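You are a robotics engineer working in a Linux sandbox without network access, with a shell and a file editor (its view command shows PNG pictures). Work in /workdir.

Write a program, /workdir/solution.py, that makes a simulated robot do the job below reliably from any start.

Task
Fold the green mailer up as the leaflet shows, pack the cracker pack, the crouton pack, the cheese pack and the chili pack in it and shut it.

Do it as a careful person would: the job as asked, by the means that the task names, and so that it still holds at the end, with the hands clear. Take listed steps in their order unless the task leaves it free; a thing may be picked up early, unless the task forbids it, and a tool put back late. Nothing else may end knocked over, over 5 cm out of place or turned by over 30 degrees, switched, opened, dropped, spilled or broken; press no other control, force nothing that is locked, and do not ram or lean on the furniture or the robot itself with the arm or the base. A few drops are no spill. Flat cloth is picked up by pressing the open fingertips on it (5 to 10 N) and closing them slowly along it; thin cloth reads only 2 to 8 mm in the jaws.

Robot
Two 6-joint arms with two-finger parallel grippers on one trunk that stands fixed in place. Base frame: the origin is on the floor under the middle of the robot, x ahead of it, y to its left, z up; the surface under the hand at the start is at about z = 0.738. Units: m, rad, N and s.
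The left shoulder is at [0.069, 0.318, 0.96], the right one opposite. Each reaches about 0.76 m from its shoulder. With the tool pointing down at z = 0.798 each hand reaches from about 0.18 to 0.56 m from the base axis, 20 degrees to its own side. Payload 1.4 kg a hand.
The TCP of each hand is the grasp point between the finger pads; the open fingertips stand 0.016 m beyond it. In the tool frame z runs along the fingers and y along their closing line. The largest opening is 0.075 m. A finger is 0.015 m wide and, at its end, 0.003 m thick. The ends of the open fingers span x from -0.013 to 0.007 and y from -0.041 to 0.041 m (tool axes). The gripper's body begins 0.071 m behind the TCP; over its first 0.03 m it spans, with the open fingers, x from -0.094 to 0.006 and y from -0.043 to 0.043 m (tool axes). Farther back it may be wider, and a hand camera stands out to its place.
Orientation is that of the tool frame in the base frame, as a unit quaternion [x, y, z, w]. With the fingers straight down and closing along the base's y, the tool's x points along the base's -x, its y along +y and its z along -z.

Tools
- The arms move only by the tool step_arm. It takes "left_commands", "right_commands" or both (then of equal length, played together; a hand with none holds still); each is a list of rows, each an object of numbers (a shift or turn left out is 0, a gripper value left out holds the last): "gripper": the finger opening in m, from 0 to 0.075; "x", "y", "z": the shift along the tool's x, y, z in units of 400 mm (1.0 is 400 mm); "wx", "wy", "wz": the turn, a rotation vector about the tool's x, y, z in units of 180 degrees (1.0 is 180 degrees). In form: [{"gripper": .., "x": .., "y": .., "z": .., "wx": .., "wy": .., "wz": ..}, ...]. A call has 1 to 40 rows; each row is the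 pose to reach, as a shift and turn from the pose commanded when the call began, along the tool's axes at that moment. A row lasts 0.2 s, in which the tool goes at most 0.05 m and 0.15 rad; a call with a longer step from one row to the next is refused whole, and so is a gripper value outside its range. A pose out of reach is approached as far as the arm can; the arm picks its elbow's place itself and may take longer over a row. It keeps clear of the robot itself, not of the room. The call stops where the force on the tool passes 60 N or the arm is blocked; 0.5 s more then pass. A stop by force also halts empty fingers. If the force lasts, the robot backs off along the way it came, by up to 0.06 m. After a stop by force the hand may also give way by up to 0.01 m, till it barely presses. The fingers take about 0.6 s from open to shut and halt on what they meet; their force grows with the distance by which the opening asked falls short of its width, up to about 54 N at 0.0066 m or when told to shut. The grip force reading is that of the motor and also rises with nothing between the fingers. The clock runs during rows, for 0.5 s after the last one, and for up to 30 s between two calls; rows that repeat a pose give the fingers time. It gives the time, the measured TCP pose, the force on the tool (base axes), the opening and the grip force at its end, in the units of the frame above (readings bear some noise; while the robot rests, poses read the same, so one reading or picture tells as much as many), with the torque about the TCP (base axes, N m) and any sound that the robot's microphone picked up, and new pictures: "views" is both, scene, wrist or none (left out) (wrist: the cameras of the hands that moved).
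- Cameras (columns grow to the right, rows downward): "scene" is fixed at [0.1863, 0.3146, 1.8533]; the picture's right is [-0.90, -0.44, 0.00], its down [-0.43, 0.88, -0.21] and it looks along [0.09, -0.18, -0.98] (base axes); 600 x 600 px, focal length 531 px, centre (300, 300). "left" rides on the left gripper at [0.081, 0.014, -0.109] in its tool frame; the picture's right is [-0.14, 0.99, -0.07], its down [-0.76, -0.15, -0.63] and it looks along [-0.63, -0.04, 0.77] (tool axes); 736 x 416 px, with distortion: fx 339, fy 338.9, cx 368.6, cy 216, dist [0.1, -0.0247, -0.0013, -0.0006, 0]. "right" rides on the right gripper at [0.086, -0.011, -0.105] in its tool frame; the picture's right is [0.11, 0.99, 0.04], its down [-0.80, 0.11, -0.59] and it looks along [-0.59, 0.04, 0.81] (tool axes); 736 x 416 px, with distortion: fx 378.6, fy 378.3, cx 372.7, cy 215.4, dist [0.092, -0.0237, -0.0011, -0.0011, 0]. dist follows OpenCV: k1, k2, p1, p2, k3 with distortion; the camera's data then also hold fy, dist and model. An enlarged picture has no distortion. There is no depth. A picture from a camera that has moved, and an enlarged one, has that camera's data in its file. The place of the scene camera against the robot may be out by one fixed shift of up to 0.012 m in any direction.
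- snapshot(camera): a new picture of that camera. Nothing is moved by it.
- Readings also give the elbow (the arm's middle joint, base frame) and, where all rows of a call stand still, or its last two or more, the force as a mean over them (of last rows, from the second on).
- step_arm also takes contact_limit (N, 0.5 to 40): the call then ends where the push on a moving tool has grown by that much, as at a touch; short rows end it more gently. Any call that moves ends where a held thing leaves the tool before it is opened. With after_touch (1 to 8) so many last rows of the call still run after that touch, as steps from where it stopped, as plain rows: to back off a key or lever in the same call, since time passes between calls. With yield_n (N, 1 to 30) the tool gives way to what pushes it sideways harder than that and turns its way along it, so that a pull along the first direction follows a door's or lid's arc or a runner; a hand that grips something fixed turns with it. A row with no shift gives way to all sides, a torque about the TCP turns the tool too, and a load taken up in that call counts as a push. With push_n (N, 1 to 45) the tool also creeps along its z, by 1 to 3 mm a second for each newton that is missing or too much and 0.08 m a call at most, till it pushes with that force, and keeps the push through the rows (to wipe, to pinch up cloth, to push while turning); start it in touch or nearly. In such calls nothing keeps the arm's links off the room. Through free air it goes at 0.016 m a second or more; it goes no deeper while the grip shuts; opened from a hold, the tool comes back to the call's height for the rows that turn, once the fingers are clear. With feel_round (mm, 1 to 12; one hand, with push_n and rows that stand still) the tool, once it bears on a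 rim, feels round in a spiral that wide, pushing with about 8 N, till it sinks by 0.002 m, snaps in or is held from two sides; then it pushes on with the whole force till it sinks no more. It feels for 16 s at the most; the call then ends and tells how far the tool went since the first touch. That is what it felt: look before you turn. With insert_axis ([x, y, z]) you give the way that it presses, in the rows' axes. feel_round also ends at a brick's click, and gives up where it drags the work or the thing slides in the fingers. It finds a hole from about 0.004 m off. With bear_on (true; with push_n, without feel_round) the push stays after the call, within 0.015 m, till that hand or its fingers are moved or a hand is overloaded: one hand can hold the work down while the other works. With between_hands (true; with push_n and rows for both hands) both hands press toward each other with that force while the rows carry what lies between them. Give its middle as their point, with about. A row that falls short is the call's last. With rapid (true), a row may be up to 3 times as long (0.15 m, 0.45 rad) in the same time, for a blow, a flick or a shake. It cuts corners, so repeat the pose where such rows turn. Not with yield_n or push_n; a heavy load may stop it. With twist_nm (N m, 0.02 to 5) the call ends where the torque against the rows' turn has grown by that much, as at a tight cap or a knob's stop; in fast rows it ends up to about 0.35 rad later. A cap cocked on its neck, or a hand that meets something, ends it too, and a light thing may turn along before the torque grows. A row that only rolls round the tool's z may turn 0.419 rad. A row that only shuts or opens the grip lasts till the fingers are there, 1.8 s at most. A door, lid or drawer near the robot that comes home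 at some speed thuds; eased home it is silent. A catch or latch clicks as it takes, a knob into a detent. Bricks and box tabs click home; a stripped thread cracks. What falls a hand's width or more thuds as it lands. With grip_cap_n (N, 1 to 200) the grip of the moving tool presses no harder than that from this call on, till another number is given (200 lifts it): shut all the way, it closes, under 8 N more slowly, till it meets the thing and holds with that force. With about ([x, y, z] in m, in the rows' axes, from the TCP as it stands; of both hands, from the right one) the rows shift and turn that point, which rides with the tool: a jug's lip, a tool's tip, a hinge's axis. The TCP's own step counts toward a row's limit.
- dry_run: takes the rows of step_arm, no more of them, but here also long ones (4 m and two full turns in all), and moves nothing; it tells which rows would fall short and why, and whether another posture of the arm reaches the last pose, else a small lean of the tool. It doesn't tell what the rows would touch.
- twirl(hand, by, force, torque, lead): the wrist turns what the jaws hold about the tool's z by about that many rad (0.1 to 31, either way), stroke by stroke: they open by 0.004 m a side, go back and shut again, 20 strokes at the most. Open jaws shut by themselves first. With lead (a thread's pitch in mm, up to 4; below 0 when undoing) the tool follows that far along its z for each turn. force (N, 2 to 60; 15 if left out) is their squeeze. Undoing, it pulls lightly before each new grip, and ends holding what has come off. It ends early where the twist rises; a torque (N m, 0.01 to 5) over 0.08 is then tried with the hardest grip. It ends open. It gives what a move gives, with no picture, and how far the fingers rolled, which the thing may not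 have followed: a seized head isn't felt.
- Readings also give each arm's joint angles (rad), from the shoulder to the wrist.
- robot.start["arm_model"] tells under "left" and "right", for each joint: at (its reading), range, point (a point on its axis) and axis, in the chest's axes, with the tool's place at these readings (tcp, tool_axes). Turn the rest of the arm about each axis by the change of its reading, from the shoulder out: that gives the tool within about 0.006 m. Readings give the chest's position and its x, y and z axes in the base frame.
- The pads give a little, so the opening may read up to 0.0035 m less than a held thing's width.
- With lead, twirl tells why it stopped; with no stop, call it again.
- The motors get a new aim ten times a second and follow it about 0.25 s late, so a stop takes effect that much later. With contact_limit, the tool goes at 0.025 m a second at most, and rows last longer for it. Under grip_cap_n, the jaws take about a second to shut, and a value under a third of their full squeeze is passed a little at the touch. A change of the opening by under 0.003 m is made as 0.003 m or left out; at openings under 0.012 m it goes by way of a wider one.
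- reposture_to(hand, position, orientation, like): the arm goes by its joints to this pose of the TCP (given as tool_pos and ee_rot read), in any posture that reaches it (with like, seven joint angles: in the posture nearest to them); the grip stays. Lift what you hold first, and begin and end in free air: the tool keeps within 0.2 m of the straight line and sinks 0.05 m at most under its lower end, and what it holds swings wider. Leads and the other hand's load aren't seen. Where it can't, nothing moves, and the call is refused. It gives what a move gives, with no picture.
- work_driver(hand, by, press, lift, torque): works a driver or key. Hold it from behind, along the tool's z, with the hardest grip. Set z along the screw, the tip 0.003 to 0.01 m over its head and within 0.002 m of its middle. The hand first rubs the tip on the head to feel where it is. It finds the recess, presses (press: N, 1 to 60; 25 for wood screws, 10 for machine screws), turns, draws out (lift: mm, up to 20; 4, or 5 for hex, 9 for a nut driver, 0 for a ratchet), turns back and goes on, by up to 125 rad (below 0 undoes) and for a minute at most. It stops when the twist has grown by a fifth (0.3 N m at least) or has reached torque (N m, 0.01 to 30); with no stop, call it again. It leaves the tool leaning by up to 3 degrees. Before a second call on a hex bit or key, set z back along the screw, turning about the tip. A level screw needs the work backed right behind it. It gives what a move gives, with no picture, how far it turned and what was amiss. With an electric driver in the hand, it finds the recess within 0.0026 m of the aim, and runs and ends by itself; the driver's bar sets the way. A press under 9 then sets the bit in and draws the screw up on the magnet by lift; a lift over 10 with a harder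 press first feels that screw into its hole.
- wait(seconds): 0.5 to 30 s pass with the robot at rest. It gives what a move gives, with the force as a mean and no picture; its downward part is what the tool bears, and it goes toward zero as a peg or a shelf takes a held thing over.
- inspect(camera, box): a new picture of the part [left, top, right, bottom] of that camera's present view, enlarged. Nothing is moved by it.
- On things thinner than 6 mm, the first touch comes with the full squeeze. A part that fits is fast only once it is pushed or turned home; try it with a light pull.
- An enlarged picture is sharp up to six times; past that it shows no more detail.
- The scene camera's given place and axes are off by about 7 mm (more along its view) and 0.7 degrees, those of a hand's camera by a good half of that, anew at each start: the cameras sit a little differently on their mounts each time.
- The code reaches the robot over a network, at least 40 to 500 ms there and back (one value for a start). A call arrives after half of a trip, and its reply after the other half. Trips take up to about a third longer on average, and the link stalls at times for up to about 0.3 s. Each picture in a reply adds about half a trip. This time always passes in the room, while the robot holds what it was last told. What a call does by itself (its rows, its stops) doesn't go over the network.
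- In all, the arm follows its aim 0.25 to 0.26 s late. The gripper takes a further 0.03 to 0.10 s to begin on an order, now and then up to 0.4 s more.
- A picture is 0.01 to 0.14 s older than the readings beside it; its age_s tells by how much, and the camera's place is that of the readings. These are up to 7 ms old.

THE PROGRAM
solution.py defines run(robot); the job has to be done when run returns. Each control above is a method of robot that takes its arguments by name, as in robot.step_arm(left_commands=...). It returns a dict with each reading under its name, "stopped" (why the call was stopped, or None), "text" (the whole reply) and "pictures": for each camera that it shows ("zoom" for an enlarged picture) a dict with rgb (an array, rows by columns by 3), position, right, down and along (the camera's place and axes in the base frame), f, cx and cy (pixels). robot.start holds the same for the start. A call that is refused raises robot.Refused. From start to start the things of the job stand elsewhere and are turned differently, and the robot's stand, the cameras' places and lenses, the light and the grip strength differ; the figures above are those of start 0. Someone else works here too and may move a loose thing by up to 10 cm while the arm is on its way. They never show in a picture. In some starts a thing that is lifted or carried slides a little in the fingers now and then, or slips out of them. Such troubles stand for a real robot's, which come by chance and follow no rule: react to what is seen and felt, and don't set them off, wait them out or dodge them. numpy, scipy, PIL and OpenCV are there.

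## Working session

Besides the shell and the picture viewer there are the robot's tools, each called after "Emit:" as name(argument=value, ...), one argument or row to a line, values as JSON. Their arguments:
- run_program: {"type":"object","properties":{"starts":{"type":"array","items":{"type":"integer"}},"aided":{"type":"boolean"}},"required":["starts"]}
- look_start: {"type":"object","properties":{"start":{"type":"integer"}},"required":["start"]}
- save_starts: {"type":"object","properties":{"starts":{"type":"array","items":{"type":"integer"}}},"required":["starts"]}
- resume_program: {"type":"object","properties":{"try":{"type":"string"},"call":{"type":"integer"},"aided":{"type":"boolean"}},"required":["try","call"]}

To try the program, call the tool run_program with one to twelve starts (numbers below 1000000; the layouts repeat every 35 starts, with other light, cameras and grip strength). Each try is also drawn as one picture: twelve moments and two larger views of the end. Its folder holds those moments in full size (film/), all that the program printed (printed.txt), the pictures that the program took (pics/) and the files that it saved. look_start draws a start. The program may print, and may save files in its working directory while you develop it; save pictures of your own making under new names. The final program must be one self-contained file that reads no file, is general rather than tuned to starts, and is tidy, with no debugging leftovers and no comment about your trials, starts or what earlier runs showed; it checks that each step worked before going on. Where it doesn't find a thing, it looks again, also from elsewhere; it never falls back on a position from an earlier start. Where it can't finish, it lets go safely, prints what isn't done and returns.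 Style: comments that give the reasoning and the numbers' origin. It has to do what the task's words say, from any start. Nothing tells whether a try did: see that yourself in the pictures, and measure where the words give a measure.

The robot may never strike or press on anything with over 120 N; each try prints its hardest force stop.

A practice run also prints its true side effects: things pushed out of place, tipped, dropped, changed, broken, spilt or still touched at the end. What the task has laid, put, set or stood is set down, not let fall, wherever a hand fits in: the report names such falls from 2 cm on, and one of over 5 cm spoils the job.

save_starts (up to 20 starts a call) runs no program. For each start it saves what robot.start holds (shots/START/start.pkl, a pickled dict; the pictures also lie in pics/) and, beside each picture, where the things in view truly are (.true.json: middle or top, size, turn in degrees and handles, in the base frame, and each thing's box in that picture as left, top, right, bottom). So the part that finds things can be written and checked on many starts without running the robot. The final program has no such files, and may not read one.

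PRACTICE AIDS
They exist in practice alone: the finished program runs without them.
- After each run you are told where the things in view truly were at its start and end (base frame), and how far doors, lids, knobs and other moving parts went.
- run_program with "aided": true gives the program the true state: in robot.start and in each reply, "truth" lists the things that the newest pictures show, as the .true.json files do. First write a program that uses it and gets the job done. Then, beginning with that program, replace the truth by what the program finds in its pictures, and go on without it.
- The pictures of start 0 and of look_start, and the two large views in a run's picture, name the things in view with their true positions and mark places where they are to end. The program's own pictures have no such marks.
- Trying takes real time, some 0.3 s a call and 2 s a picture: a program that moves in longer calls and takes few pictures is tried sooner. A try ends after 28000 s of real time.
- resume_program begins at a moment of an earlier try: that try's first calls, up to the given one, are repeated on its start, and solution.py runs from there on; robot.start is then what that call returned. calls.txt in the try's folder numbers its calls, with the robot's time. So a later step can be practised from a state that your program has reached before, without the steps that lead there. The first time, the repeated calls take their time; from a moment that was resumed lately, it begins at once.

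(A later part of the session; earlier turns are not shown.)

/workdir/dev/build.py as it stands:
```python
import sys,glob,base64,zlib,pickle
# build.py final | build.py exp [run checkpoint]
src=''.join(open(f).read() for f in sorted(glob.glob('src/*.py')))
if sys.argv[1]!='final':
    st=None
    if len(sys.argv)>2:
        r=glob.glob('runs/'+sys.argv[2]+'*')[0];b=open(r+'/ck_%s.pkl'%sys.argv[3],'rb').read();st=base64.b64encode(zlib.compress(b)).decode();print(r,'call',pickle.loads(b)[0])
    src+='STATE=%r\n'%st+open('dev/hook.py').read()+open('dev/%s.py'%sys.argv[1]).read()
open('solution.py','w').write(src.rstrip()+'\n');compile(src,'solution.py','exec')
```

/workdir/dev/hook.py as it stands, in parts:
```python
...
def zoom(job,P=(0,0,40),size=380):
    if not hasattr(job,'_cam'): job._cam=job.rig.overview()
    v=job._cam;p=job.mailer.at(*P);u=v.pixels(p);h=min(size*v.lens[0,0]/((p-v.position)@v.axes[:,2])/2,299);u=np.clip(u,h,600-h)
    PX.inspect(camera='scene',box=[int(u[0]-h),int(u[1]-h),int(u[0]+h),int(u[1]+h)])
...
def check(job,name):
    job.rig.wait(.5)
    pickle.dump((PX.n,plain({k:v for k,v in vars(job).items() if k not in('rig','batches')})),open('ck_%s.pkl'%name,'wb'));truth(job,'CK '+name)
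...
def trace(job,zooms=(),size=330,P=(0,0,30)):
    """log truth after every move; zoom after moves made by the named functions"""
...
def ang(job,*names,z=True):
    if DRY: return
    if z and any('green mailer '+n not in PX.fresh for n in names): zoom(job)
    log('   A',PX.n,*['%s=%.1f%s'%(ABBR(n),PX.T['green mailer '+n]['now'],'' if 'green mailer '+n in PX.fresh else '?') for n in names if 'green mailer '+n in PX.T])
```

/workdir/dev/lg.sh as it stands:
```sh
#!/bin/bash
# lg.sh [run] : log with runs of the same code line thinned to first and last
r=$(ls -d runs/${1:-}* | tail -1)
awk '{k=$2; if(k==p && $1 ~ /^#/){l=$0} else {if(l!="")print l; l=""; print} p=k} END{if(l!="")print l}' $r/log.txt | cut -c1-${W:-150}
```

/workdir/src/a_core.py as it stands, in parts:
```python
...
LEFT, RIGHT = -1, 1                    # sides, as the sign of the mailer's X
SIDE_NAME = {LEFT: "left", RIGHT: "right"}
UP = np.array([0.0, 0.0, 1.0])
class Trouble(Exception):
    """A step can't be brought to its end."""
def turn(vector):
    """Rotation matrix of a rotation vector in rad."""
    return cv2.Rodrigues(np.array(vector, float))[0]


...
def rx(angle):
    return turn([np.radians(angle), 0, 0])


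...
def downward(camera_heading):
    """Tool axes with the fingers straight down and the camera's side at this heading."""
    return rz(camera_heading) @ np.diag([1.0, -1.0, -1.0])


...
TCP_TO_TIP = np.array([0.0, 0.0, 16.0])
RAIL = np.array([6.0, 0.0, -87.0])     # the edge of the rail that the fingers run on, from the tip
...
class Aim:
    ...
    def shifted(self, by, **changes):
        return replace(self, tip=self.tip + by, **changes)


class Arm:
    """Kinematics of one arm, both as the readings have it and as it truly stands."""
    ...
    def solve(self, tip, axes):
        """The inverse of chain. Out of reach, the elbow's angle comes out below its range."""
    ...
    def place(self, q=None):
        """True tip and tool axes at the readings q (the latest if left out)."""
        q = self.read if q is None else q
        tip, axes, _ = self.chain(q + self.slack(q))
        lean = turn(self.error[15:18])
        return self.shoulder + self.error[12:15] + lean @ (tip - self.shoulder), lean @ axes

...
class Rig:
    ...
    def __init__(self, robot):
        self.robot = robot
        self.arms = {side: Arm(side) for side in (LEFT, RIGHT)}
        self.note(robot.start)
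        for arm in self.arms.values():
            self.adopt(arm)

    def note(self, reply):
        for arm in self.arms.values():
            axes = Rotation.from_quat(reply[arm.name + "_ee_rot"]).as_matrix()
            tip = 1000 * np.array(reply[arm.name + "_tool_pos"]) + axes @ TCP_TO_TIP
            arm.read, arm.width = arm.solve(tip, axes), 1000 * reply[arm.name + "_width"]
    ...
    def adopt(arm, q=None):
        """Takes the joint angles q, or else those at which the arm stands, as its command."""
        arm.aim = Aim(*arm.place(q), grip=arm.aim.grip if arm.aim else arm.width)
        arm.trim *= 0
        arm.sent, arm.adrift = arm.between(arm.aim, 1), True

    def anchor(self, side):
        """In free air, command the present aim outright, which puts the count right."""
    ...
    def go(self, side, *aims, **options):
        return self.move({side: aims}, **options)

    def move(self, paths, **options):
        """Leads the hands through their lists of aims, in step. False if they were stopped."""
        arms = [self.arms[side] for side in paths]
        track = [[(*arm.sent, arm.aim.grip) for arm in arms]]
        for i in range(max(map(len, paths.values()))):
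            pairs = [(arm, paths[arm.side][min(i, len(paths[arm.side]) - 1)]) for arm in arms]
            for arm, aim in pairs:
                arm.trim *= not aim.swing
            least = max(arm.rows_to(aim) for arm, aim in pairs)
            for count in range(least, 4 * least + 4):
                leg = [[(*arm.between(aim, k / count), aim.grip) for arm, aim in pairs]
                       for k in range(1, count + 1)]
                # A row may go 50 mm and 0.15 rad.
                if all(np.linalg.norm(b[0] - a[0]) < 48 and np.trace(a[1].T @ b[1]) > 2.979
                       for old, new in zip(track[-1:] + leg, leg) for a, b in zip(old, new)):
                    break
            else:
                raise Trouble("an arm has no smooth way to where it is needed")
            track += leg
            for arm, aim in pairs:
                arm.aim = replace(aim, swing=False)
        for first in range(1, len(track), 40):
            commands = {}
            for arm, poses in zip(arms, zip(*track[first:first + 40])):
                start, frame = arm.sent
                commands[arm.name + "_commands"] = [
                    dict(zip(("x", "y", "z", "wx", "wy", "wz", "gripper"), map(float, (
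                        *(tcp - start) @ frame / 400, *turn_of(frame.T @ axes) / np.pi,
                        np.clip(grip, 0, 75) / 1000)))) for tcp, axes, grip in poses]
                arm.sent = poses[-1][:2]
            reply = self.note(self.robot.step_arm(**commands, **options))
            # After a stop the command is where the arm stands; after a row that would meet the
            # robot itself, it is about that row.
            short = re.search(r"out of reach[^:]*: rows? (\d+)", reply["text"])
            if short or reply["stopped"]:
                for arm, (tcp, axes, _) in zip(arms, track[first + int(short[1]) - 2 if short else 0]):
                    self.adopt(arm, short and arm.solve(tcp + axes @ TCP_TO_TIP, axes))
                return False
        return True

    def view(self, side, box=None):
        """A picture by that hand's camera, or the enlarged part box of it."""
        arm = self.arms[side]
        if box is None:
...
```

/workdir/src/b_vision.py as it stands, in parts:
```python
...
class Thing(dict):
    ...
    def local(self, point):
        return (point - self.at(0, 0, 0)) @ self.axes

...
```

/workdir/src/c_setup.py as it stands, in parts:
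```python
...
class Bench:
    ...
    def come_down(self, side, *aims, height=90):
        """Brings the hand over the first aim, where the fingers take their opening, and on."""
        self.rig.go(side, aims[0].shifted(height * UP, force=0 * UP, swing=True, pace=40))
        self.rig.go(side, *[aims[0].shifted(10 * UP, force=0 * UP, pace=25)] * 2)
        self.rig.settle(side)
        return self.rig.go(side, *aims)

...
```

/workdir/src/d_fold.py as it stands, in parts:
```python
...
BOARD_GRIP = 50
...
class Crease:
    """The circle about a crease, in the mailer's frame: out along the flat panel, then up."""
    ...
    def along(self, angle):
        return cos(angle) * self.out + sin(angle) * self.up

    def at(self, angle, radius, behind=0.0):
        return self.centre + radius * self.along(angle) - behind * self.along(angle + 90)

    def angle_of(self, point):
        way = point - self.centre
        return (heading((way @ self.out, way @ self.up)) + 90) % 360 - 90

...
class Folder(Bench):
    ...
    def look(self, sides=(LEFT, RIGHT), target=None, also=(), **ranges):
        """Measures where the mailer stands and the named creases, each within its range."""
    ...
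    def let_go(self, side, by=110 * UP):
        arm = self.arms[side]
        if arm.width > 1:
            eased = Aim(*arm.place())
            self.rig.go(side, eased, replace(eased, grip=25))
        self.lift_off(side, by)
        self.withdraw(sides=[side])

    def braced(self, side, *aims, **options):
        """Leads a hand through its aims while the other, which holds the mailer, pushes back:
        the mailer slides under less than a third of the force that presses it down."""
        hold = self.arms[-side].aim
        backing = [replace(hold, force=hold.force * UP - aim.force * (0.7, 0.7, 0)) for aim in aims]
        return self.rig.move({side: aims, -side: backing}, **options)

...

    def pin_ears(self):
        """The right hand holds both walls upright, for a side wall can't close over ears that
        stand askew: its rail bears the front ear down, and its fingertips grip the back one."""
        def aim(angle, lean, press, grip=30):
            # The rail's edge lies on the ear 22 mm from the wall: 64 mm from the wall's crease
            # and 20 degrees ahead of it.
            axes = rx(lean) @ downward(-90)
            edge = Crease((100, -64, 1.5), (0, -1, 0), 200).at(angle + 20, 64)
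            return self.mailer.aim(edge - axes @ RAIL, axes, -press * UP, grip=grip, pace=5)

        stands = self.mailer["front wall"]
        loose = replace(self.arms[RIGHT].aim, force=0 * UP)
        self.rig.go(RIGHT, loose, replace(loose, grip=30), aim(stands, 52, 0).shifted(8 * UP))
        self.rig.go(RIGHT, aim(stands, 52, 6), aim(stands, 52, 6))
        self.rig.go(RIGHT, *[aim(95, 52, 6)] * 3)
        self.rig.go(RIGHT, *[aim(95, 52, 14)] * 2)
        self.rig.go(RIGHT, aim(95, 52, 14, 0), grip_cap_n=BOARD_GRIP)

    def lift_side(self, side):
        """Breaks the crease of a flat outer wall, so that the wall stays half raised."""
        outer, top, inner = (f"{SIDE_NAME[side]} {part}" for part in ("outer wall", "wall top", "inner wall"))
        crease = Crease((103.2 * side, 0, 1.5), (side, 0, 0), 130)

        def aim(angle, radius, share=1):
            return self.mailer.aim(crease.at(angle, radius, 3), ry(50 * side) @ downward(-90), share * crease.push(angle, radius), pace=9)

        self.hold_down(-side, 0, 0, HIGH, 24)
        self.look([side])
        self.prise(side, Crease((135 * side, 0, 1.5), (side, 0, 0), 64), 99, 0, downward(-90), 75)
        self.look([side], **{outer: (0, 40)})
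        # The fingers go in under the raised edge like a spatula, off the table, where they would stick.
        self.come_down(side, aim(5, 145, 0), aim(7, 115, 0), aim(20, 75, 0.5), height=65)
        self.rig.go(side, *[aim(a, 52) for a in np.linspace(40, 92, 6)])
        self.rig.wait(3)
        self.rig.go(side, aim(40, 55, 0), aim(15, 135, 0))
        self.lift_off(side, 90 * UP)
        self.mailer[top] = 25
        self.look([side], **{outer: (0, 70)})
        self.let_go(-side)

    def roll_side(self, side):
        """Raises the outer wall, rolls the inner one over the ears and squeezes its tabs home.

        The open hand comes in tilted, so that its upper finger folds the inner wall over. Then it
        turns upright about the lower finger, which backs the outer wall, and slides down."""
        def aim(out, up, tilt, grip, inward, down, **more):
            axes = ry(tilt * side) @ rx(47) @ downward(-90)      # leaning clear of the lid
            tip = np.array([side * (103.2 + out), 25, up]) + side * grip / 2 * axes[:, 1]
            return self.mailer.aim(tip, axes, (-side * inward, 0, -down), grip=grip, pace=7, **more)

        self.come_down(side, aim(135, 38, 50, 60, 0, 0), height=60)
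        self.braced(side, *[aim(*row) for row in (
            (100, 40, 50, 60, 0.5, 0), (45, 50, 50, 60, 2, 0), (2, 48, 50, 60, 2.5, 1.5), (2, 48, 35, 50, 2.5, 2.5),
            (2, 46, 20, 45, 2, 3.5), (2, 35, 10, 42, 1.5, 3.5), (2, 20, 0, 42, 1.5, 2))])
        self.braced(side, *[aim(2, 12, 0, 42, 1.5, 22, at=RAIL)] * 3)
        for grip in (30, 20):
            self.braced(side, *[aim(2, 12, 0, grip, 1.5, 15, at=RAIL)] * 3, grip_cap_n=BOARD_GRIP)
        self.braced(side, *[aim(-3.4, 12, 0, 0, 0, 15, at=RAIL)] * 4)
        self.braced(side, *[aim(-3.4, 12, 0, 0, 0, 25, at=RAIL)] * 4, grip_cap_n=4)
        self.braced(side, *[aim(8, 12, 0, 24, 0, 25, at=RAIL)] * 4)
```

```bash
cd /workdir && cat runs/050*/log.txt | sed -E 's/ (riw|rwt|row)=[^ ]*//g' | cut -c1-170
```

```text
 #368 roll_side:10 l tip[-219 24 62] off[0 -1 1] w60 F[0.1 0.1 0.1] d(-3 -3 1) TILT1 bw=92 liw=1 low=42 lwt=26 rbe=89 rfe=92
 #369 roll_side:11 l tip[-81 34 32] off[3 9 12] w42 F[2. 0.7 -5.1] d(-1 -2 -0) lbe=90 lfe=92 liw=77 low=90 lwt=63 rbe=89 rfe=91
 #370 roll_side:14 l tip[-86 25 15] off[-2 0 3] w42 F[3. 1.9 -26.7] d(-1 -2 -0) lbe=90 lfe=92 liw=78 low=90 lwt=70 rbe=89 rfe=91
 #371 roll_side:16 l tip[-91 27 17] off[0 2 5] w30 F[3.4 3. -22.5] d(-1 -2 -0) lbe=90 lfe=91 liw=87 low=90 lwt=71 rbe=89 rfe=91
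   > 372 stopped in row 3 (left hand): the held thing left the tool; the commanded pose is now the measured one
 #372 roll_side:16 l tip[-96 33 23] off[0 0 0] w18 F[-0. -0. -0.] d(-1 3 -0) TILT2 lbe=90 lfe=90 liw=100 low=90 lwt=71 rbe=90 rfe=91
 #373 roll_side:17 l tip[-99 29 17] off[1 4 5] w8 F[1.5 1.7 -19.1] d(2 -0 -0) lbe=90 lfe=90 liw=113 low=90 lwt=67 rbe=89 rfe=91
 #374 roll_side:18 l tip[-102 24 11] off[-2 -1 -1] w9 F[0.9 0.3 -26.7] d(2 -0 -0) lbe=90 lfe=90 liw=108 low=90 lwt=72 rbe=89 rfe=92
 #375 roll_side:19 l tip[-98 25 12] off[1 0 0] w24 F[0.2 0.3 -26.4] d(-1 -0 -1) lbe=90 lfe=90 liw=109 low=90 lwt=70 rbe=88 rfe=92
CK r #376 t=749 est(400.2 -2.1 -91.9) d(-0.2 1.1 -3.1 -1.1) tilt0 fw=?/79 bw=?/92 lfe=90/90 lbe=90/89 low=90/43 lwt=70/25 liw=109/0 rfe=92/90 rbe=88/87 
 #377 let_go:4 l tip[-94 31 20] off[4 6 8] w25 F[-0.7 -1.3 0.7] d(-1 -0 -1) lbe=90 lfe=90 liw=99 low=90 lwt=66 rbe=88 rfe=92
LOOK 0.2s #382 t=759 est(404.2 18.5 -97.6) d(-10.2 -15.5 -3.1 5.6) tilt0 fw=80/79 bw=62/92 l=-2/0 lfe=?/90 lbe=88/89 low=?/90 lwt=?/90 liw=?/90 rfe=91/90 rbe=88/87 
CK p #383 t=760 est(404.2 18.5 -97.6) d(-10.2 -15.5 -3.1 5.6) tilt0 fw=80/79 bw=62/92 l=-2/0 lfe=?/90 lbe=88/89 low=?/90 lwt=?/90 liw=?/90 rfe=91/90 rbe=88/87 
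real 77 cpu 1
```

```bash
cd /workdir
python3 - <<'E'
d=open('/workdir/src/d_fold.py').read()
a=d.index('    def pin_ears');b=d.index('    def lift_side')
d=d[:a]+'''    def ease_back(self, side, crease, point, start):
        """Turns a hand about the crease till this point of it is 4.5 degrees short of where it
        was at the joint readings start. Friction swallows small moves, so it goes by the readings."""
        def angle(q):
            tip, axes = arm.place(q)
            return crease.angle_of(self.mailer.local(tip + axes @ point))

        arm, pivot = self.arms[side], self.mailer.at(*crease.centre)
        for _ in range(10):
            lack = angle(start) - 4.5 - angle(arm.read)
            if abs(lack) < 0.7:
                break
            spin = turn(np.radians(np.clip(lack, -3, 3)) * self.mailer.axes @ np.cross(crease.out, UP))
            self.rig.go(side, *[replace(arm.aim, tip=pivot + spin @ (arm.aim.tip - pivot))] * 2)

    def pin_ears(self):
        """The right hand holds both walls upright, for a side wall can't close over ears that
        stand askew: its rail bears the front ear down, and its fingertips grip the back one."""
        def aim(angle, press):
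            # The rail's edge lies on the ear 18 mm from the wall: 63 mm from the wall's crease
            # and 17 degrees ahead of it.
            axes = rx(52) @ downward(-90)
            return self.mailer.aim(front.at(angle + 17, 63) - axes @ RAIL, axes, -press * UP, grip=30, pace=5, at=RAIL)

        front, back = Crease((100, -64, 1.5), (0, -1, 0), 200), Crease((-100, 64, 1.5), (0, 1, 0), 200)
        arm, stands, upright = self.arms[RIGHT], self.mailer["front wall"], self.arms[LEFT].read
        loose = replace(arm.aim, force=0 * UP)
        self.rig.go(RIGHT, loose, replace(loose, grip=30), aim(stands, 0).shifted(8 * UP),
                    aim(stands, 5), aim(stands, 5), aim(98, 5), aim(98, 5))
        self.ease_back(RIGHT, front, RAIL, arm.read)
        self.ease_back(LEFT, back, 0 * RAIL, upright)
        shut = replace(arm.aim, grip=0)
        self.rig.go(RIGHT, shut, shut, replace(shut, force=-13 * UP, at=0.75 * RAIL), grip_cap_n=BOARD_GRIP)

'''+d[b:]
a=d.index('        self.braced(side, *[aim(*row) for row in (')
d=d[:a]+'''        self.braced(side, *[aim(*row) for row in (
            (100, 40, 50, 60, 0.5, 0), (45, 50, 50, 60, 2, 0), (2, 48, 50, 60, 2.5, 1.5), (2, 48, 35, 50, 2.5, 2.5),
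            (2, 46, 20, 45, 2, 3.5), (2, 35, 10, 42, 1.5, 3.5), (2, 20, 0, 42, 1.5, 2))],
            *[aim(2, 12, 0, 42, 1.5, 22, at=RAIL)] * 3)
        self.braced(side, *[aim(2, 12, 0, grip, 1.5, 15, at=RAIL) for grip in (36, 30, 24, 18)],
                    *[aim(-3.4, 12, 0, 0, 0, 15, at=RAIL)] * 4, grip_cap_n=BOARD_GRIP)
        self.braced(side, *[aim(-3.4, 12, 0, 0, 0, 25, at=RAIL)] * 4, grip_cap_n=4)
        self.braced(side, *[aim(8, 12, 0, 24, 0, 25, at=RAIL)] * 4)

'''
open('/workdir/src/d_fold.py','w').write(d)
E
cat > dev/g7.py <<'E'
def main(job):
    trace(job)
    job.pin_ears();job.let_go(LEFT);job.look([LEFT], back_wall=(40, 95), front_wall=(60, 95));ang(job,'front wall','back wall');check(job,'bw')
    job.roll_side(LEFT);check(job,'r')
    job.let_go(LEFT)
    job.mailer.update({'left outer wall':90,'left wall top':90,'left inner wall':90});job.look([LEFT]);check(job,'p')
E
python3 dev/build.py g7 043 pre
```

```text
runs/043_start8 call 358
```

Emit:
resume_program(
  try="043_start8",
  call=358,
  aided=true,
)

```text
start 8: the program ran to its end; ended at 779 s after 40 calls; force stops 0; side effects: tb box right back ear is still touched; tb box right front ear is still touched; picture: runs/051_start8/film.png
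truly, at the start (base frame, m): green mailer middle [0.374, 0.178, 0.75], turned -50.0 degrees; cracker pack middle [0.361, -0.101, 0.757], turned 89.0 degrees; green mailer inside top [0.377, 0.18, 0.751], turned -50.0 degrees; crouton pack middle [0.461, 0.555, 0.757], turned -126.0 degrees; cheese pack middle [0.566, 0.522, 0.757], turned -176.0 degrees; chili pack middle [0.421, -0.282, 0.757], turned 89.0 degrees; green mailer left outer wall middle [0.287, 0.281, 0.75], turned to 0.0 degrees (shut 90.0, open 0.0); green mailer left wall top middle [0.265, 0.308, 0.75], turned to 0.0 degrees (shut 90.0, open 0.0); green mailer left front ear middle [0.219, 0.216, 0.75], turned to -0.0 degrees (shut 90.0, open 0.0); green mailer left inner wall middle [0.243, 0.334, 0.75], turned to 0.0 degrees (shut 90.0, open 0.0); green mailer left back ear middle [0.363, 0.337, 0.75], turned to 0.0 degrees (shut 90.0, open 0.0); green mailer front wall middle [0.301, 0.116, 0.75], turned to 0.0 degrees (shut 90.0, open 0.0); green mailer right front ear middle [0.384, 0.019, 0.75], turned to -0.0 degrees (shut 90.0, open 0.0); green mailer back wall middle [0.447, 0.239, 0.75], turned to -0.0 degrees (shut 90.0, open 0.0); green mailer left lid wing middle [0.446, 0.389, 0.75], turned to 0.0 degrees (shut 90.0, open 0.0); green mailer right outer wall middle [0.461, 0.074, 0.75], turned to 0.0 degrees (shut 90.0, open 0.0)
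truly, at the end (base frame, m): green mailer middle [0.396, -0.001, 0.75], turned -90.0 degrees; green mailer inside top [0.4, -0.001, 0.751], turned -90.0 degrees; crouton pack middle [0.461, 0.555, 0.757], turned -126.0 degrees; cheese pack middle [0.566, 0.522, 0.757], turned -176.0 degrees; chili pack middle [0.494, -0.327, 0.757], turned 176.0 degrees; green mailer right back ear middle [0.433, -0.1, 0.781], turned to 90.0 degrees (shut 90.0, open 0.0); green mailer right outer wall middle [0.397, -0.13, 0.768], turned to 35.7 degrees (shut 90.0, open 0.0); green mailer right front ear middle [0.362, -0.101, 0.78], turned to 88.7 degrees (shut 90.0, open 0.0); green mailer right wall top middle [0.397, -0.158, 0.789], turned to 12.6 degrees (shut 90.0, open 0.0); green mailer right inner wall middle [0.397, -0.18, 0.815], turned to 1.1 degrees (shut 90.0, open 0.0); green mailer back wall middle [0.461, 0.0, 0.781], turned to 88.3 degrees (shut 90.0, open 0.0); green mailer right lid wing middle [0.465, -0.116, 0.876], turned to -0.7 degrees (shut 90.0, open 0.0); green mailer front wall middle [0.332, -0.001, 0.781], turned to 90.8 degrees (shut 90.0, open 0.0); green mailer lid middle [0.464, 0.0, 0.875], turned to -0.2 degrees (shut 90.0, open 0.0); green mailer left outer wall middle [0.395, 0.103, 0.782], turned to 89.6 degrees (shut 90.0, open 0.0); green mailer left wall top middle [0.395, 0.099, 0.813], turned to 90.3 degrees (shut 90.0, open 0.0)
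truly, parts that move: green mailer left outer wall turns from 90 (shut) to 0 (open) degrees: 0 at the start, 0 to 90.4 on the way, 89.6 at the end; green mailer left wall top turns from 90 (shut) to 0 (open) degrees: 0 at the start, 0 to 98.9 on the way, 90.3 at the end; green mailer left front ear turns from 90 (shut) to 0 (open) degrees: -0 at the start, -0 to 90.3 on the way, 89.6 at the end; green mailer left inner wall turns from 90 (shut) to 0 (open) degrees: 0 at the start, 0 to 109 on the way, 89 at the end; green mailer left back ear turns from 90 (shut) to 0 (open) degrees: 0 at the start, 0 to 90.8 on the way, 89.6 at the end; green mailer front wall turns from 90 (shut) to 0 (open) degrees: 0 at the start, 0 to 90.8 on the way, 90.8 at the end; green mailer right front ear turns from 90 (shut) to 0 (open) degrees: -0 at the start, -0 to 91.7 on the way, 88.7 at the end; green mailer back wall turns from 90 (shut) to 0 (open) degrees: -0 at the start, -0.1 to 89.4 on the way, 88.3 at the end
```

```bash
cd /workdir && cat runs/051*/log.txt | sed -E 's/ (riw|rwt|row|rbe|rfe)=[^ ]*//g' | cut -c1-170
```

```text
 #359 pin_ears:12 r tip[101 38 16] off[1 3 6] w30 F[-1. 1.4 -9.8] d(-1 3 3) lbe=88 lfe=88 liw=1 low=42 lwt=26
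 #360 ease_back:13 r tip[101 38 16] off[1 3 1] w30 F[-0.2 -0.8 -7.2] d(-1 3 3) lbe=88 lfe=88 liw=1 low=42 lwt=26
 #361 ease_back:13 r tip[101 35 16] off[1 2 -4] w30 F[0.8 -3.1 -2.9] d(-1 3 3) lbe=88 lfe=88 liw=1 low=42 lwt=26
 #362 ease_back:13 r tip[103 30 16] off[3 -2 -8] w30 F[1.1 -3.3 -0.6] d(-1 2 3) lbe=88 lfe=88 liw=1 low=42 lwt=26
 #363 ease_back:13 r tip[103 30 16] off[3 -3 -7] w30 F[0.6 -2. -1.9] d(-1 2 3) lbe=88 lfe=88 liw=1 low=42 lwt=26
 #364 ease_back:13 r tip[103 30 16] off[3 -3 -5] w30 F[0.4 -1.3 -2.6] d(-1 2 3) lbe=88 lfe=88 liw=1 low=42 lwt=26
 #365 ease_back:13 r tip[102 32 16] off[2 -2 -3] w30 F[0.3 -1.2 -3.5] d(-1 2 3) lbe=88 lfe=88 liw=1 low=42 lwt=26
 #366 ease_back:13 l tip[-101 20 21] off[-1 -4 -4] w2 F[-0.4 -0.5 -1.6] d(-1 2 3) lbe=88 lfe=88 liw=1 low=42 lwt=26
 #367 ease_back:13 l tip[-102 20 21] off[-2 -6 -6] w2 F[-0.7 -1.2 -0.4] d(-1 2 3) lbe=88 lfe=88 liw=1 low=42 lwt=26
 #368 ease_back:13 l tip[-102 20 22] off[-2 -7 -8] w2 F[-0.8 -1.6 0.4] d(-1 2 3) lbe=88 lfe=88 liw=1 low=42 lwt=26
 #369 ease_back:13 l tip[-103 20 22] off[-3 -9 -9] w2 F[-0.8 -1.3 0.1] d(-1 2 3) lbe=88 lfe=88 liw=1 low=42 lwt=26
 #370 ease_back:13 l tip[-104 21 22] off[-4 -10 -11] w2 F[-0.9 -2. 1.5] d(-1 2 3) lbe=88 lfe=88 liw=1 low=42 lwt=26
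 #371 ease_back:13 l tip[-104 20 23] off[-4 -12 -12] w2 F[-0.9 -1.3 1.2] d(-1 1 3) lbe=88 lfe=88 liw=1 low=42 lwt=26
 #372 ease_back:13 l tip[-104 21 23] off[-4 -13 -13] w2 F[-1. -1.5 1.7] d(-1 1 3) lbe=87 lfe=88 liw=1 low=42 lwt=26
 #373 ease_back:13 l tip[-104 21 24] off[-4 -15 -14] w2 F[-1.1 -1.2 1.7] d(-1 1 3) lbe=87 lfe=88 liw=1 low=42 lwt=26
 #374 ease_back:13 l tip[-104 21 24] off[-4 -17 -16] w2 F[-1.2 -1.2 1.9] d(-1 1 3) lbe=87 lfe=88 liw=1 low=42 lwt=26
 #375 ease_back:13 l tip[-104 22 25] off[-4 -18 -16] w2 F[-1.1 -0.6 1.4] d(-1 2 3) lbe=87 lfe=88 liw=1 low=42 lwt=26
 #376 pin_ears:17 r tip[98 28 12] off[-2 -5 -7] w2 F[1.1 0.1 -11.2] d(-1 -1 2) lbe=88 lfe=88 liw=1 low=42 lwt=26
 #377 let_go:4 l tip[-102 21 24] off[1 -1 0] w25 F[-0.3 -0.1 0.2] d(-1 -1 2) lbe=88 lfe=88 liw=1 low=42 lwt=26
LOOK 0.4s #381 t=741 est(397.2 -1.3 -89.4) d(-3.2 2.3 -3.1 0.4) tilt0 fw=90/90 bw=89/89 lfe=88/90 lbe=88/89 low=?/43 lwt=?/25 
   A 381 fw=90.5 bw=89.4
CK bw #382 t=743 est(397.2 -1.3 -89.4) d(-3.2 2.3 -3.1 0.4) tilt0 fw=90/90 bw=89/89 lfe=88/90 lbe=88/89 low=?/43 lwt=?/25 
 #386 roll_side:10 l tip[-218 24 61] off[0 -1 0] w60 F[0.3 0.1 -1. ] d(-2 -3 0) bw=89 fw=90 liw=1 low=42 lwt=26
 #388 roll_side:11 l tip[-85 24 13] off[-1 -1 1] w42 F[2.7 1.9 -28. ] d(-0 -2 -1) bw=89 lbe=90 lfe=90 liw=49 low=90 lwt=99
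 #389 roll_side:15 l tip[-100 26 16] off[0 1 4] w8 F[1.1 1.1 -18. ] d(-0 -1 -1) bw=88 lbe=90 lfe=90 liw=109 low=90 lwt=71
   > 390 heard: click, click
 #390 roll_side:17 l tip[-105 22 10] off[-5 -3 -2] w9 F[0.6 -0.5 -26.3] d(-0 -1 -1) bw=88 lbe=90 lfe=90 liw=90 low=90 lwt=90
 #391 roll_side:18 l tip[-98 23 11] off[1 -2 -1] w24 F[-0.3 -0.1 -26.4] d(-0 -1 -1) bw=88 lbe=90 lfe=90 liw=89 low=90 lwt=90
CK r #392 t=770 est(397.2 -1.3 -89.4) d(-1.2 0.3 -3.1 -0.6) tilt0 fw=?/90 bw=88/89 lfe=90/90 lbe=90/89 low=90/43 lwt=90/25 liw=89/0 
 #393 let_go:4 l tip[-96 29 19] off[1 5 8] w25 F[0.4 0.8 -3.7] d(-0 -1 -1) bw=88 lbe=90 lfe=90 liw=89 low=90 lwt=90
LOOK 0.2s #397 t=778 est(400.2 -3.8 -90.1) d(-4.2 2.8 -3.1 0.1) tilt0 fw=91/90 bw=88/89 lfe=?/90 lbe=90/89 low=?/90 lwt=?/90 liw=89/90 
CK p #398 t=779 est(400.2 -3.8 -90.1) d(-4.2 2.8 -3.1 0.1) tilt0 fw=91/90 bw=88/89 lfe=?/90 lbe=90/89 low=?/90 lwt=?/90 liw=89/90 
real 120 cpu 2
```

```bash
cd /workdir
python3 - <<'E'
c=open('/workdir/src/a_core.py').read()
c=c.replace('''        self.arms = {side: Arm(side) for side in (LEFT, RIGHT)}
        self.note(robot.start)
        for arm in self.arms.values():
            self.adopt(arm)

    def note(self, reply):
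''','''        self.arms = {side: Arm(side) for side in (LEFT, RIGHT)}
        self.clicks = 0
        self.note(robot.start)
        for arm in self.arms.values():
            self.adopt(arm)

    def note(self, reply):
        self.clicks += str(reply.get("heard")).count("click")
''')
c=c.replace('''        track = [[(*arm.sent, arm.aim.grip) for arm in arms]]
''','''        track, stages = [[(*arm.sent, arm.aim.grip) for arm in arms]], [0]
''')
c=c.replace('''            track += leg
''','''            track += leg
            stages += [i] * count
''')
c=c.replace('''                    self.adopt(arm, short and arm.solve(tcp + axes @ TCP_TO_TIP, axes))
                return False
''','''                    self.adopt(arm, short and arm.solve(tcp + axes @ TCP_TO_TIP, axes))
                    self.anchor(arm.side)
                # The robot also stops where a panel merely slides off one of the fingers.
                row = re.search(r"stopped in row (\\d+).*left the tool", reply["text"])
                return bool(row) and self.move({side: path[stages[first + int(row[1]) - 1]:] or path[-1:]
                                                for side, path in paths.items()}, **options)
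''')
open('/workdir/src/a_core.py','w').write(c)
d=open('/workdir/src/d_fold.py').read()
a=d.index('    def ease_back');b=d.index('    def lift_side')
d=d[:a]+'''    def ease_back(self, side, crease, start):
        """Turns a hand about the crease till it is 4.5 degrees short of where it was at the
        joint readings start. Friction swallows small moves, so it goes by the readings."""
        def angle(q):
            tip, axes = arm.place(q)
            return crease.angle_of(self.mailer.local(tip + axes @ arm.aim.at))

        arm, pivot = self.arms[side], self.mailer.at(*crease.centre)
        for _ in range(12):
            lack = angle(start) - 4.5 - angle(arm.read)
            if abs(lack) < 0.8:
                break
            spin = turn(np.radians(np.clip(lack, -2, 2)) * self.mailer.axes @ np.cross(crease.out, UP))
            self.rig.go(side, *[replace(arm.aim, tip=pivot + spin @ (arm.aim.tip - pivot),
                                        axes=arm.aim.axes if arm.aim.grip else spin @ arm.aim.axes)] * 2)

    def pin_ears(self):
        """The right hand holds both walls upright, for a side wall can't close over ears that
        stand askew: its rail bears the front ear down, and its fingertips grip the back one."""
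        def aim(angle, press):
            # The rail's edge lies on the ear 18 mm from the wall: 63 mm from the wall's crease
            # and 17 degrees ahead of it.
            axes = rx(53) @ downward(-90)
            return self.mailer.aim(front.at(angle + 17, 63) - axes @ RAIL, axes, -press * front.along(min(angle, 90) + 10), grip=30, pace=5, at=RAIL)

        front, back = Crease((99, -64, 1.5), (0, -1, 0), 200), Crease((-100, 64, 1.5), (0, 1, 0), 200)
        arm, stands, upright = self.arms[RIGHT], self.mailer["front wall"], self.arms[LEFT].read
        loose = replace(arm.aim, force=0 * UP)
        self.rig.go(RIGHT, loose, replace(loose, grip=30), aim(stands, 0).shifted(8 * UP),
                    aim(stands, 7), aim(stands, 7), aim(98, 7), aim(98, 7))
        self.ease_back(RIGHT, front, arm.read)
        self.ease_back(LEFT, back, upright)
        self.rig.go(RIGHT, replace(arm.aim, grip=0), grip_cap_n=BOARD_GRIP)

'''+d[b:]
a=d.index('        self.come_down(side, aim(135, 38, 50, 60, 0, 0), height=60)')
d=d[:a]+'''        def bear(opening, press):
            return aim(opening / 2 - 3.4 if opening < 10 else 2, 12, 0, opening, 0, press, at=RAIL)

        path = [aim(*row) for row in (
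            (165, 15, 50, 60, 0, 0), (110, 20, 50, 60, 0.5, 0), (45, 50, 50, 60, 2, 0), (2, 48, 50, 60, 2.5, 1.5), (2, 48, 35, 50, 2.5, 2.5),
            (2, 46, 20, 45, 2, 3.5), (2, 35, 10, 42, 1.5, 3.5), (2, 20, 0, 42, 1.5, 2))]
        clicks = self.rig.clicks
        self.come_down(side, path[0], height=80)
        self.braced(side, *path)
        for press in (22, 27, 32):
            self.braced(side, *[bear(42, press)] * 3, *[bear(opening, 15) for opening in (36, 30, 24, 18, 0, 0, 0, 0)], grip_cap_n=BOARD_GRIP)
            self.braced(side, *[bear(0, press + 3)] * 4, *[bear(20, press + 3)] * 3, grip_cap_n=4)
            if self.rig.clicks > clicks:
                self.rig.go(side, bear(0, 10), bear(0, 10), grip_cap_n=BOARD_GRIP)
                return
        self.braced(side, *path[::-1])
        raise Trouble(f"the {SIDE_NAME[side]} wall's tabs won't click home")

    def side_walls(self):
        for side in (LEFT, RIGHT):
            self.roll_side(side)
            self.mailer.update({f"{SIDE_NAME[side]} {part}": 90 for part in (
                "outer wall", "wall top", "inner wall", "front ear", "back ear")})
            self.let_go(-side)
            self.look([-side], also=("front wall", "back wall"))
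        self.let_go(RIGHT)

'''
open('/workdir/src/d_fold.py','w').write(d)
E
cat > dev/g7.py <<'E'
def main(job):
    trace(job)
    job.pin_ears();job.let_go(LEFT);job.look([LEFT], back_wall=(40, 95), front_wall=(60, 95));ang(job,'front wall','back wall');check(job,'bw')
    job.side_walls();job.look(also=('front wall','back wall','lid'));zoom(job);check(job,'tray')
E
python3 dev/build.py g7 043 pre
```

```text
runs/043_start8 call 358
```

Emit:
resume_program(
  try="043_start8",
  call=358,
  aided=true,
)

```text
start 8: the program ran to its end; ended at 825 s after 42 calls; force stops 0; side effects: tb box left side is still touched; tb box left inner is still touched; tb box left roll is still touched; picture: runs/052_start8/film.png
truly, at the start (base frame, m): green mailer middle [0.374, 0.178, 0.75], turned -50.0 degrees; cracker pack middle [0.361, -0.101, 0.757], turned 89.0 degrees; green mailer inside top [0.377, 0.18, 0.751], turned -50.0 degrees; crouton pack middle [0.461, 0.555, 0.757], turned -126.0 degrees; cheese pack middle [0.566, 0.522, 0.757], turned -176.0 degrees; chili pack middle [0.421, -0.282, 0.757], turned 89.0 degrees; green mailer left outer wall middle [0.287, 0.281, 0.75], turned to 0.0 degrees (shut 90.0, open 0.0); green mailer left wall top middle [0.265, 0.308, 0.75], turned to 0.0 degrees (shut 90.0, open 0.0); green mailer left front ear middle [0.219, 0.216, 0.75], turned to -0.0 degrees (shut 90.0, open 0.0); green mailer left inner wall middle [0.243, 0.334, 0.75], turned to 0.0 degrees (shut 90.0, open 0.0); green mailer left back ear middle [0.363, 0.337, 0.75], turned to 0.0 degrees (shut 90.0, open 0.0); green mailer front wall middle [0.301, 0.116, 0.75], turned to 0.0 degrees (shut 90.0, open 0.0);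 green mailer right front ear middle [0.384, 0.019, 0.75], turned to -0.0 degrees (shut 90.0, open 0.0); green mailer back wall middle [0.447, 0.239, 0.75], turned to -0.0 degrees (shut 90.0, open 0.0); green mailer left lid wing middle [0.446, 0.389, 0.75], turned to 0.0 degrees (shut 90.0, open 0.0); green mailer right outer wall middle [0.461, 0.074, 0.75], turned to 0.0 degrees (shut 90.0, open 0.0)
truly, at the end (base frame, m): green mailer middle [0.399, -0.005, 0.75], turned -89.0 degrees; green mailer inside top [0.403, -0.004, 0.751], turned -89.0 degrees; crouton pack middle [0.461, 0.555, 0.757], turned -126.0 degrees; cheese pack middle [0.566, 0.522, 0.757], turned -176.0 degrees; chili pack middle [0.494, -0.327, 0.757], turned 176.0 degrees; green mailer left outer wall middle [0.398, 0.099, 0.781], turned to 89.6 degrees (shut 90.0, open 0.0); green mailer left inner wall middle [0.398, 0.092, 0.782], turned to 89.1 degrees (shut 90.0, open 0.0); green mailer left back ear middle [0.435, 0.096, 0.782], turned to 89.5 degrees (shut 90.0, open 0.0); green mailer left wall top middle [0.398, 0.096, 0.813], turned to 91.3 degrees (shut 90.0, open 0.0); green mailer left front ear middle [0.361, 0.095, 0.781], turned to 89.6 degrees (shut 90.0, open 0.0); green mailer back wall middle [0.464, -0.004, 0.781], turned to 86.9 degrees (shut 90.0, open 0.0); green mailer left lid wing middle [0.469, 0.112, 0.876], turned to 0.0 degrees (shut 90.0, open 0.0); green mailer front wall middle [0.334, -0.005, 0.781], turned to 88.0 degrees (shut 90.0, open 0.0); green mailer lid middle [0.47, -0.004, 0.875], turned to -0.9 degrees (shut 90.0, open 0.0); green mailer right back ear middle [0.437, -0.104, 0.782], turned to 89.6 degrees (shut 90.0, open 0.0); green mailer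 right outer wall middle [0.4, -0.108, 0.782], turned to 89.8 degrees (shut 90.0, open 0.0)
truly, parts that move: green mailer left outer wall turns from 90 (shut) to 0 (open) degrees: 0 at the start, 0 to 90.4 on the way, 89.6 at the end; green mailer left wall top turns from 90 (shut) to 0 (open) degrees: 0 at the start, 0 to 99.4 on the way, 91.3 at the end; green mailer left front ear turns from 90 (shut) to 0 (open) degrees: -0 at the start, -0 to 90.3 on the way, 89.6 at the end; green mailer left inner wall turns from 90 (shut) to 0 (open) degrees: 0 at the start, 0 to 108.2 on the way, 89.1 at the end; green mailer left back ear turns from 90 (shut) to 0 (open) degrees: 0 at the start, 0 to 90 on the way, 89.5 at the end; green mailer front wall turns from 90 (shut) to 0 (open) degrees: 0 at the start, 0 to 88.2 on the way, 88 at the end; green mailer right front ear turns from 90 (shut) to 0 (open) degrees: -0 at the start, -0 to 91.7 on the way, 89.6 at the end; green mailer back wall turns from 90 (shut) to 0 (open) degrees: -0 at the start, -0 to 92.1 on the way, 86.9 at the end
```

```bash
cd /workdir && W=200 dev/lg.sh | sed -E 's/ (lbe|lfe|rbe|rfe)=[^ ]*//g' | cut -c1-170
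```

```text
 #359 pin_ears:12 r tip[101 37 16] off[2 1 5] w30 F[-1.5 1.9 -13. ] d(-2 3 3) bw=92 liw=1 low=42 lwt=26 riw=1 row=32 rwt=13
 #360 ease_back:13 r tip[101 37 16] off[2 1 2] w30 F[-0.9 0.2 -11.4] d(-2 3 3) bw=92 liw=1 low=42 lwt=26 riw=1 row=32 rwt=13
 #366 ease_back:13 l tip[-102 24 25] off[-2 -2 -3] w2 F[-0.1 -0.8 -2.2] d(-1 2 2) bw=87 liw=1 low=42 lwt=26 riw=1 row=30 rwt=13
 #367 pin_ears:16 r tip[101 27 15] off[2 -6 -10] w2 F[1.3 -3.1 -2. ] d(0 1 1) bw=87 liw=1 low=42 lwt=26 riw=1 row=35 rwt=13
 #368 let_go:4 l tip[-99 24 25] off[1 0 0] w25 F[-0.4 -0.4 0.7] d(0 1 1) bw=87 liw=1 low=42 lwt=26 riw=1 row=35 rwt=13
LOOK 0.4s #372 t=729 est(398.7 -2.1 -89.1) d(-2.7 2.1 -3.1 0.1) tilt0 fw=88/88 bw=87/87 low=?/43 lwt=?/25 liw=1/0 row=35/40 rwt=13/25 riw=1/0 
   A 372 fw=88.1 bw=87.1
CK bw #373 t=731 est(398.7 -2.1 -89.1) d(-2.7 2.1 -3.1 0.1) tilt0 fw=88/88 bw=87/87 low=?/43 lwt=?/25 liw=1/0 row=35/40 rwt=13/25 riw=1/0 
 #378 roll_side:17 l tip[-250 24 37] off[-1 -1 -1] w60 F[0.8 1.3 -0.1] d(-2 -3 0) bw=87 fw=88 liw=1 low=42 lwt=26 riw=1 row=35 rwt=13
 #380 roll_side:18 l tip[-81 31 30] off[3 6 10] w42 F[1.7 0.4 -3.5] d(-0 -1 -1) bw=87 liw=40 low=90 lwt=99 riw=1 row=36 rwt=13
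 #381 roll_side:20 l tip[-99 23 15] off[0 -2 3] w8 F[1.3 3.1 -19. ] d(-0 -1 0) bw=87 liw=108 low=90 lwt=72 riw=1 row=36 rwt=13
   > 382 heard: click, click
 #382 roll_side:21 l tip[-100 20 8] off[-5 -5 -4] w20 F[0.8 0.3 -25.6] d(-1 -1 -1) bw=87 liw=89 low=90 lwt=91 riw=1 row=36 rwt=13
 #383 roll_side:23 l tip[-101 25 15] off[-1 0 3] w9 F[1.5 2.3 -14.3] d(-0 -1 -1) bw=87 liw=89 low=90 lwt=92 riw=1 row=36 rwt=13
 #384 let_go:4 r tip[102 24 16] off[1 1 0] w25 F[0. -1.1 1.1] d(-0 -1 -1) bw=87 liw=89 low=90 lwt=92 riw=1 row=36 rwt=13
LOOK 0.3s #388 t=768 est(400.9 -20.5 -84.4) d(-2.9 18.5 -3.1 -5.6) tilt0 fw=88/86 bw=87/83 low=90/90 lwt=92/90 liw=89/90 row=?/40 rwt=?/25 riw=1/0 
 #391 roll_side:17 r tip[248 25 38] off[-1 0 0] w59 F[0.2 -0.1 0.2] d(-19 -1 -6) bw=87 fw=88 liw=89 low=90 lwt=92 riw=1 row=36 rwt=13
 #392 roll_side:18 r tip[70 32 32] off[-14 7 12] w41 F[0.9 -1.5 -1.3] d(-19 -1 -6) bw=87 liw=89 low=90 lwt=92 riw=38 row=90 rwt=99
 #393 roll_side:20 r tip[84 21 14] off[-15 -4 2] w15 F[4.1 2. -12.9] d(-19 -1 -6) bw=87 liw=89 low=90 lwt=92 riw=102 row=90 rwt=72
 #394 roll_side:21 r tip[85 16 7] off[-10 -9 -5] w20 F[4.1 -0.2 -19.5] d(-19 -1 -6) bw=87 liw=89 low=90 lwt=92 riw=101 row=89 rwt=72
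 #395 roll_side:20 r tip[86 24 15] off[-14 -1 3] w13 F[3.3 2.6 -16.4] d(-19 -0 -6) bw=87 liw=89 low=90 lwt=91 riw=106 row=90 rwt=70
 #396 roll_side:21 r tip[85 17 7] off[-10 -8 -5] w20 F[4.3 -0.6 -25.3] d(-19 -0 -5) bw=87 liw=89 low=90 lwt=91 riw=106 row=90 rwt=71
 #397 roll_side:20 r tip[87 26 16] off[-13 1 4] w11 F[2.9 2.2 -16.3] d(-17 -0 -5) bw=87 liw=89 low=90 lwt=91 riw=108 row=90 rwt=70
 #398 roll_side:21 r tip[85 19 7] off[-11 -6 -5] w20 F[4.4 -1.4 -29.3] d(-17 -0 -5) bw=87 liw=89 low=90 lwt=91 riw=108 row=90 rwt=70
 #400 roll_side:25 r tip[249 25 39] off[0 0 1] w60 F[0.3 -0.3 0.4] d(-16 -0 -5) bw=87 fw=88 liw=89 low=90 lwt=91 row=90 rwt=70
TROUBLE the right wall's tabs won't click home
real 227 cpu 2
```

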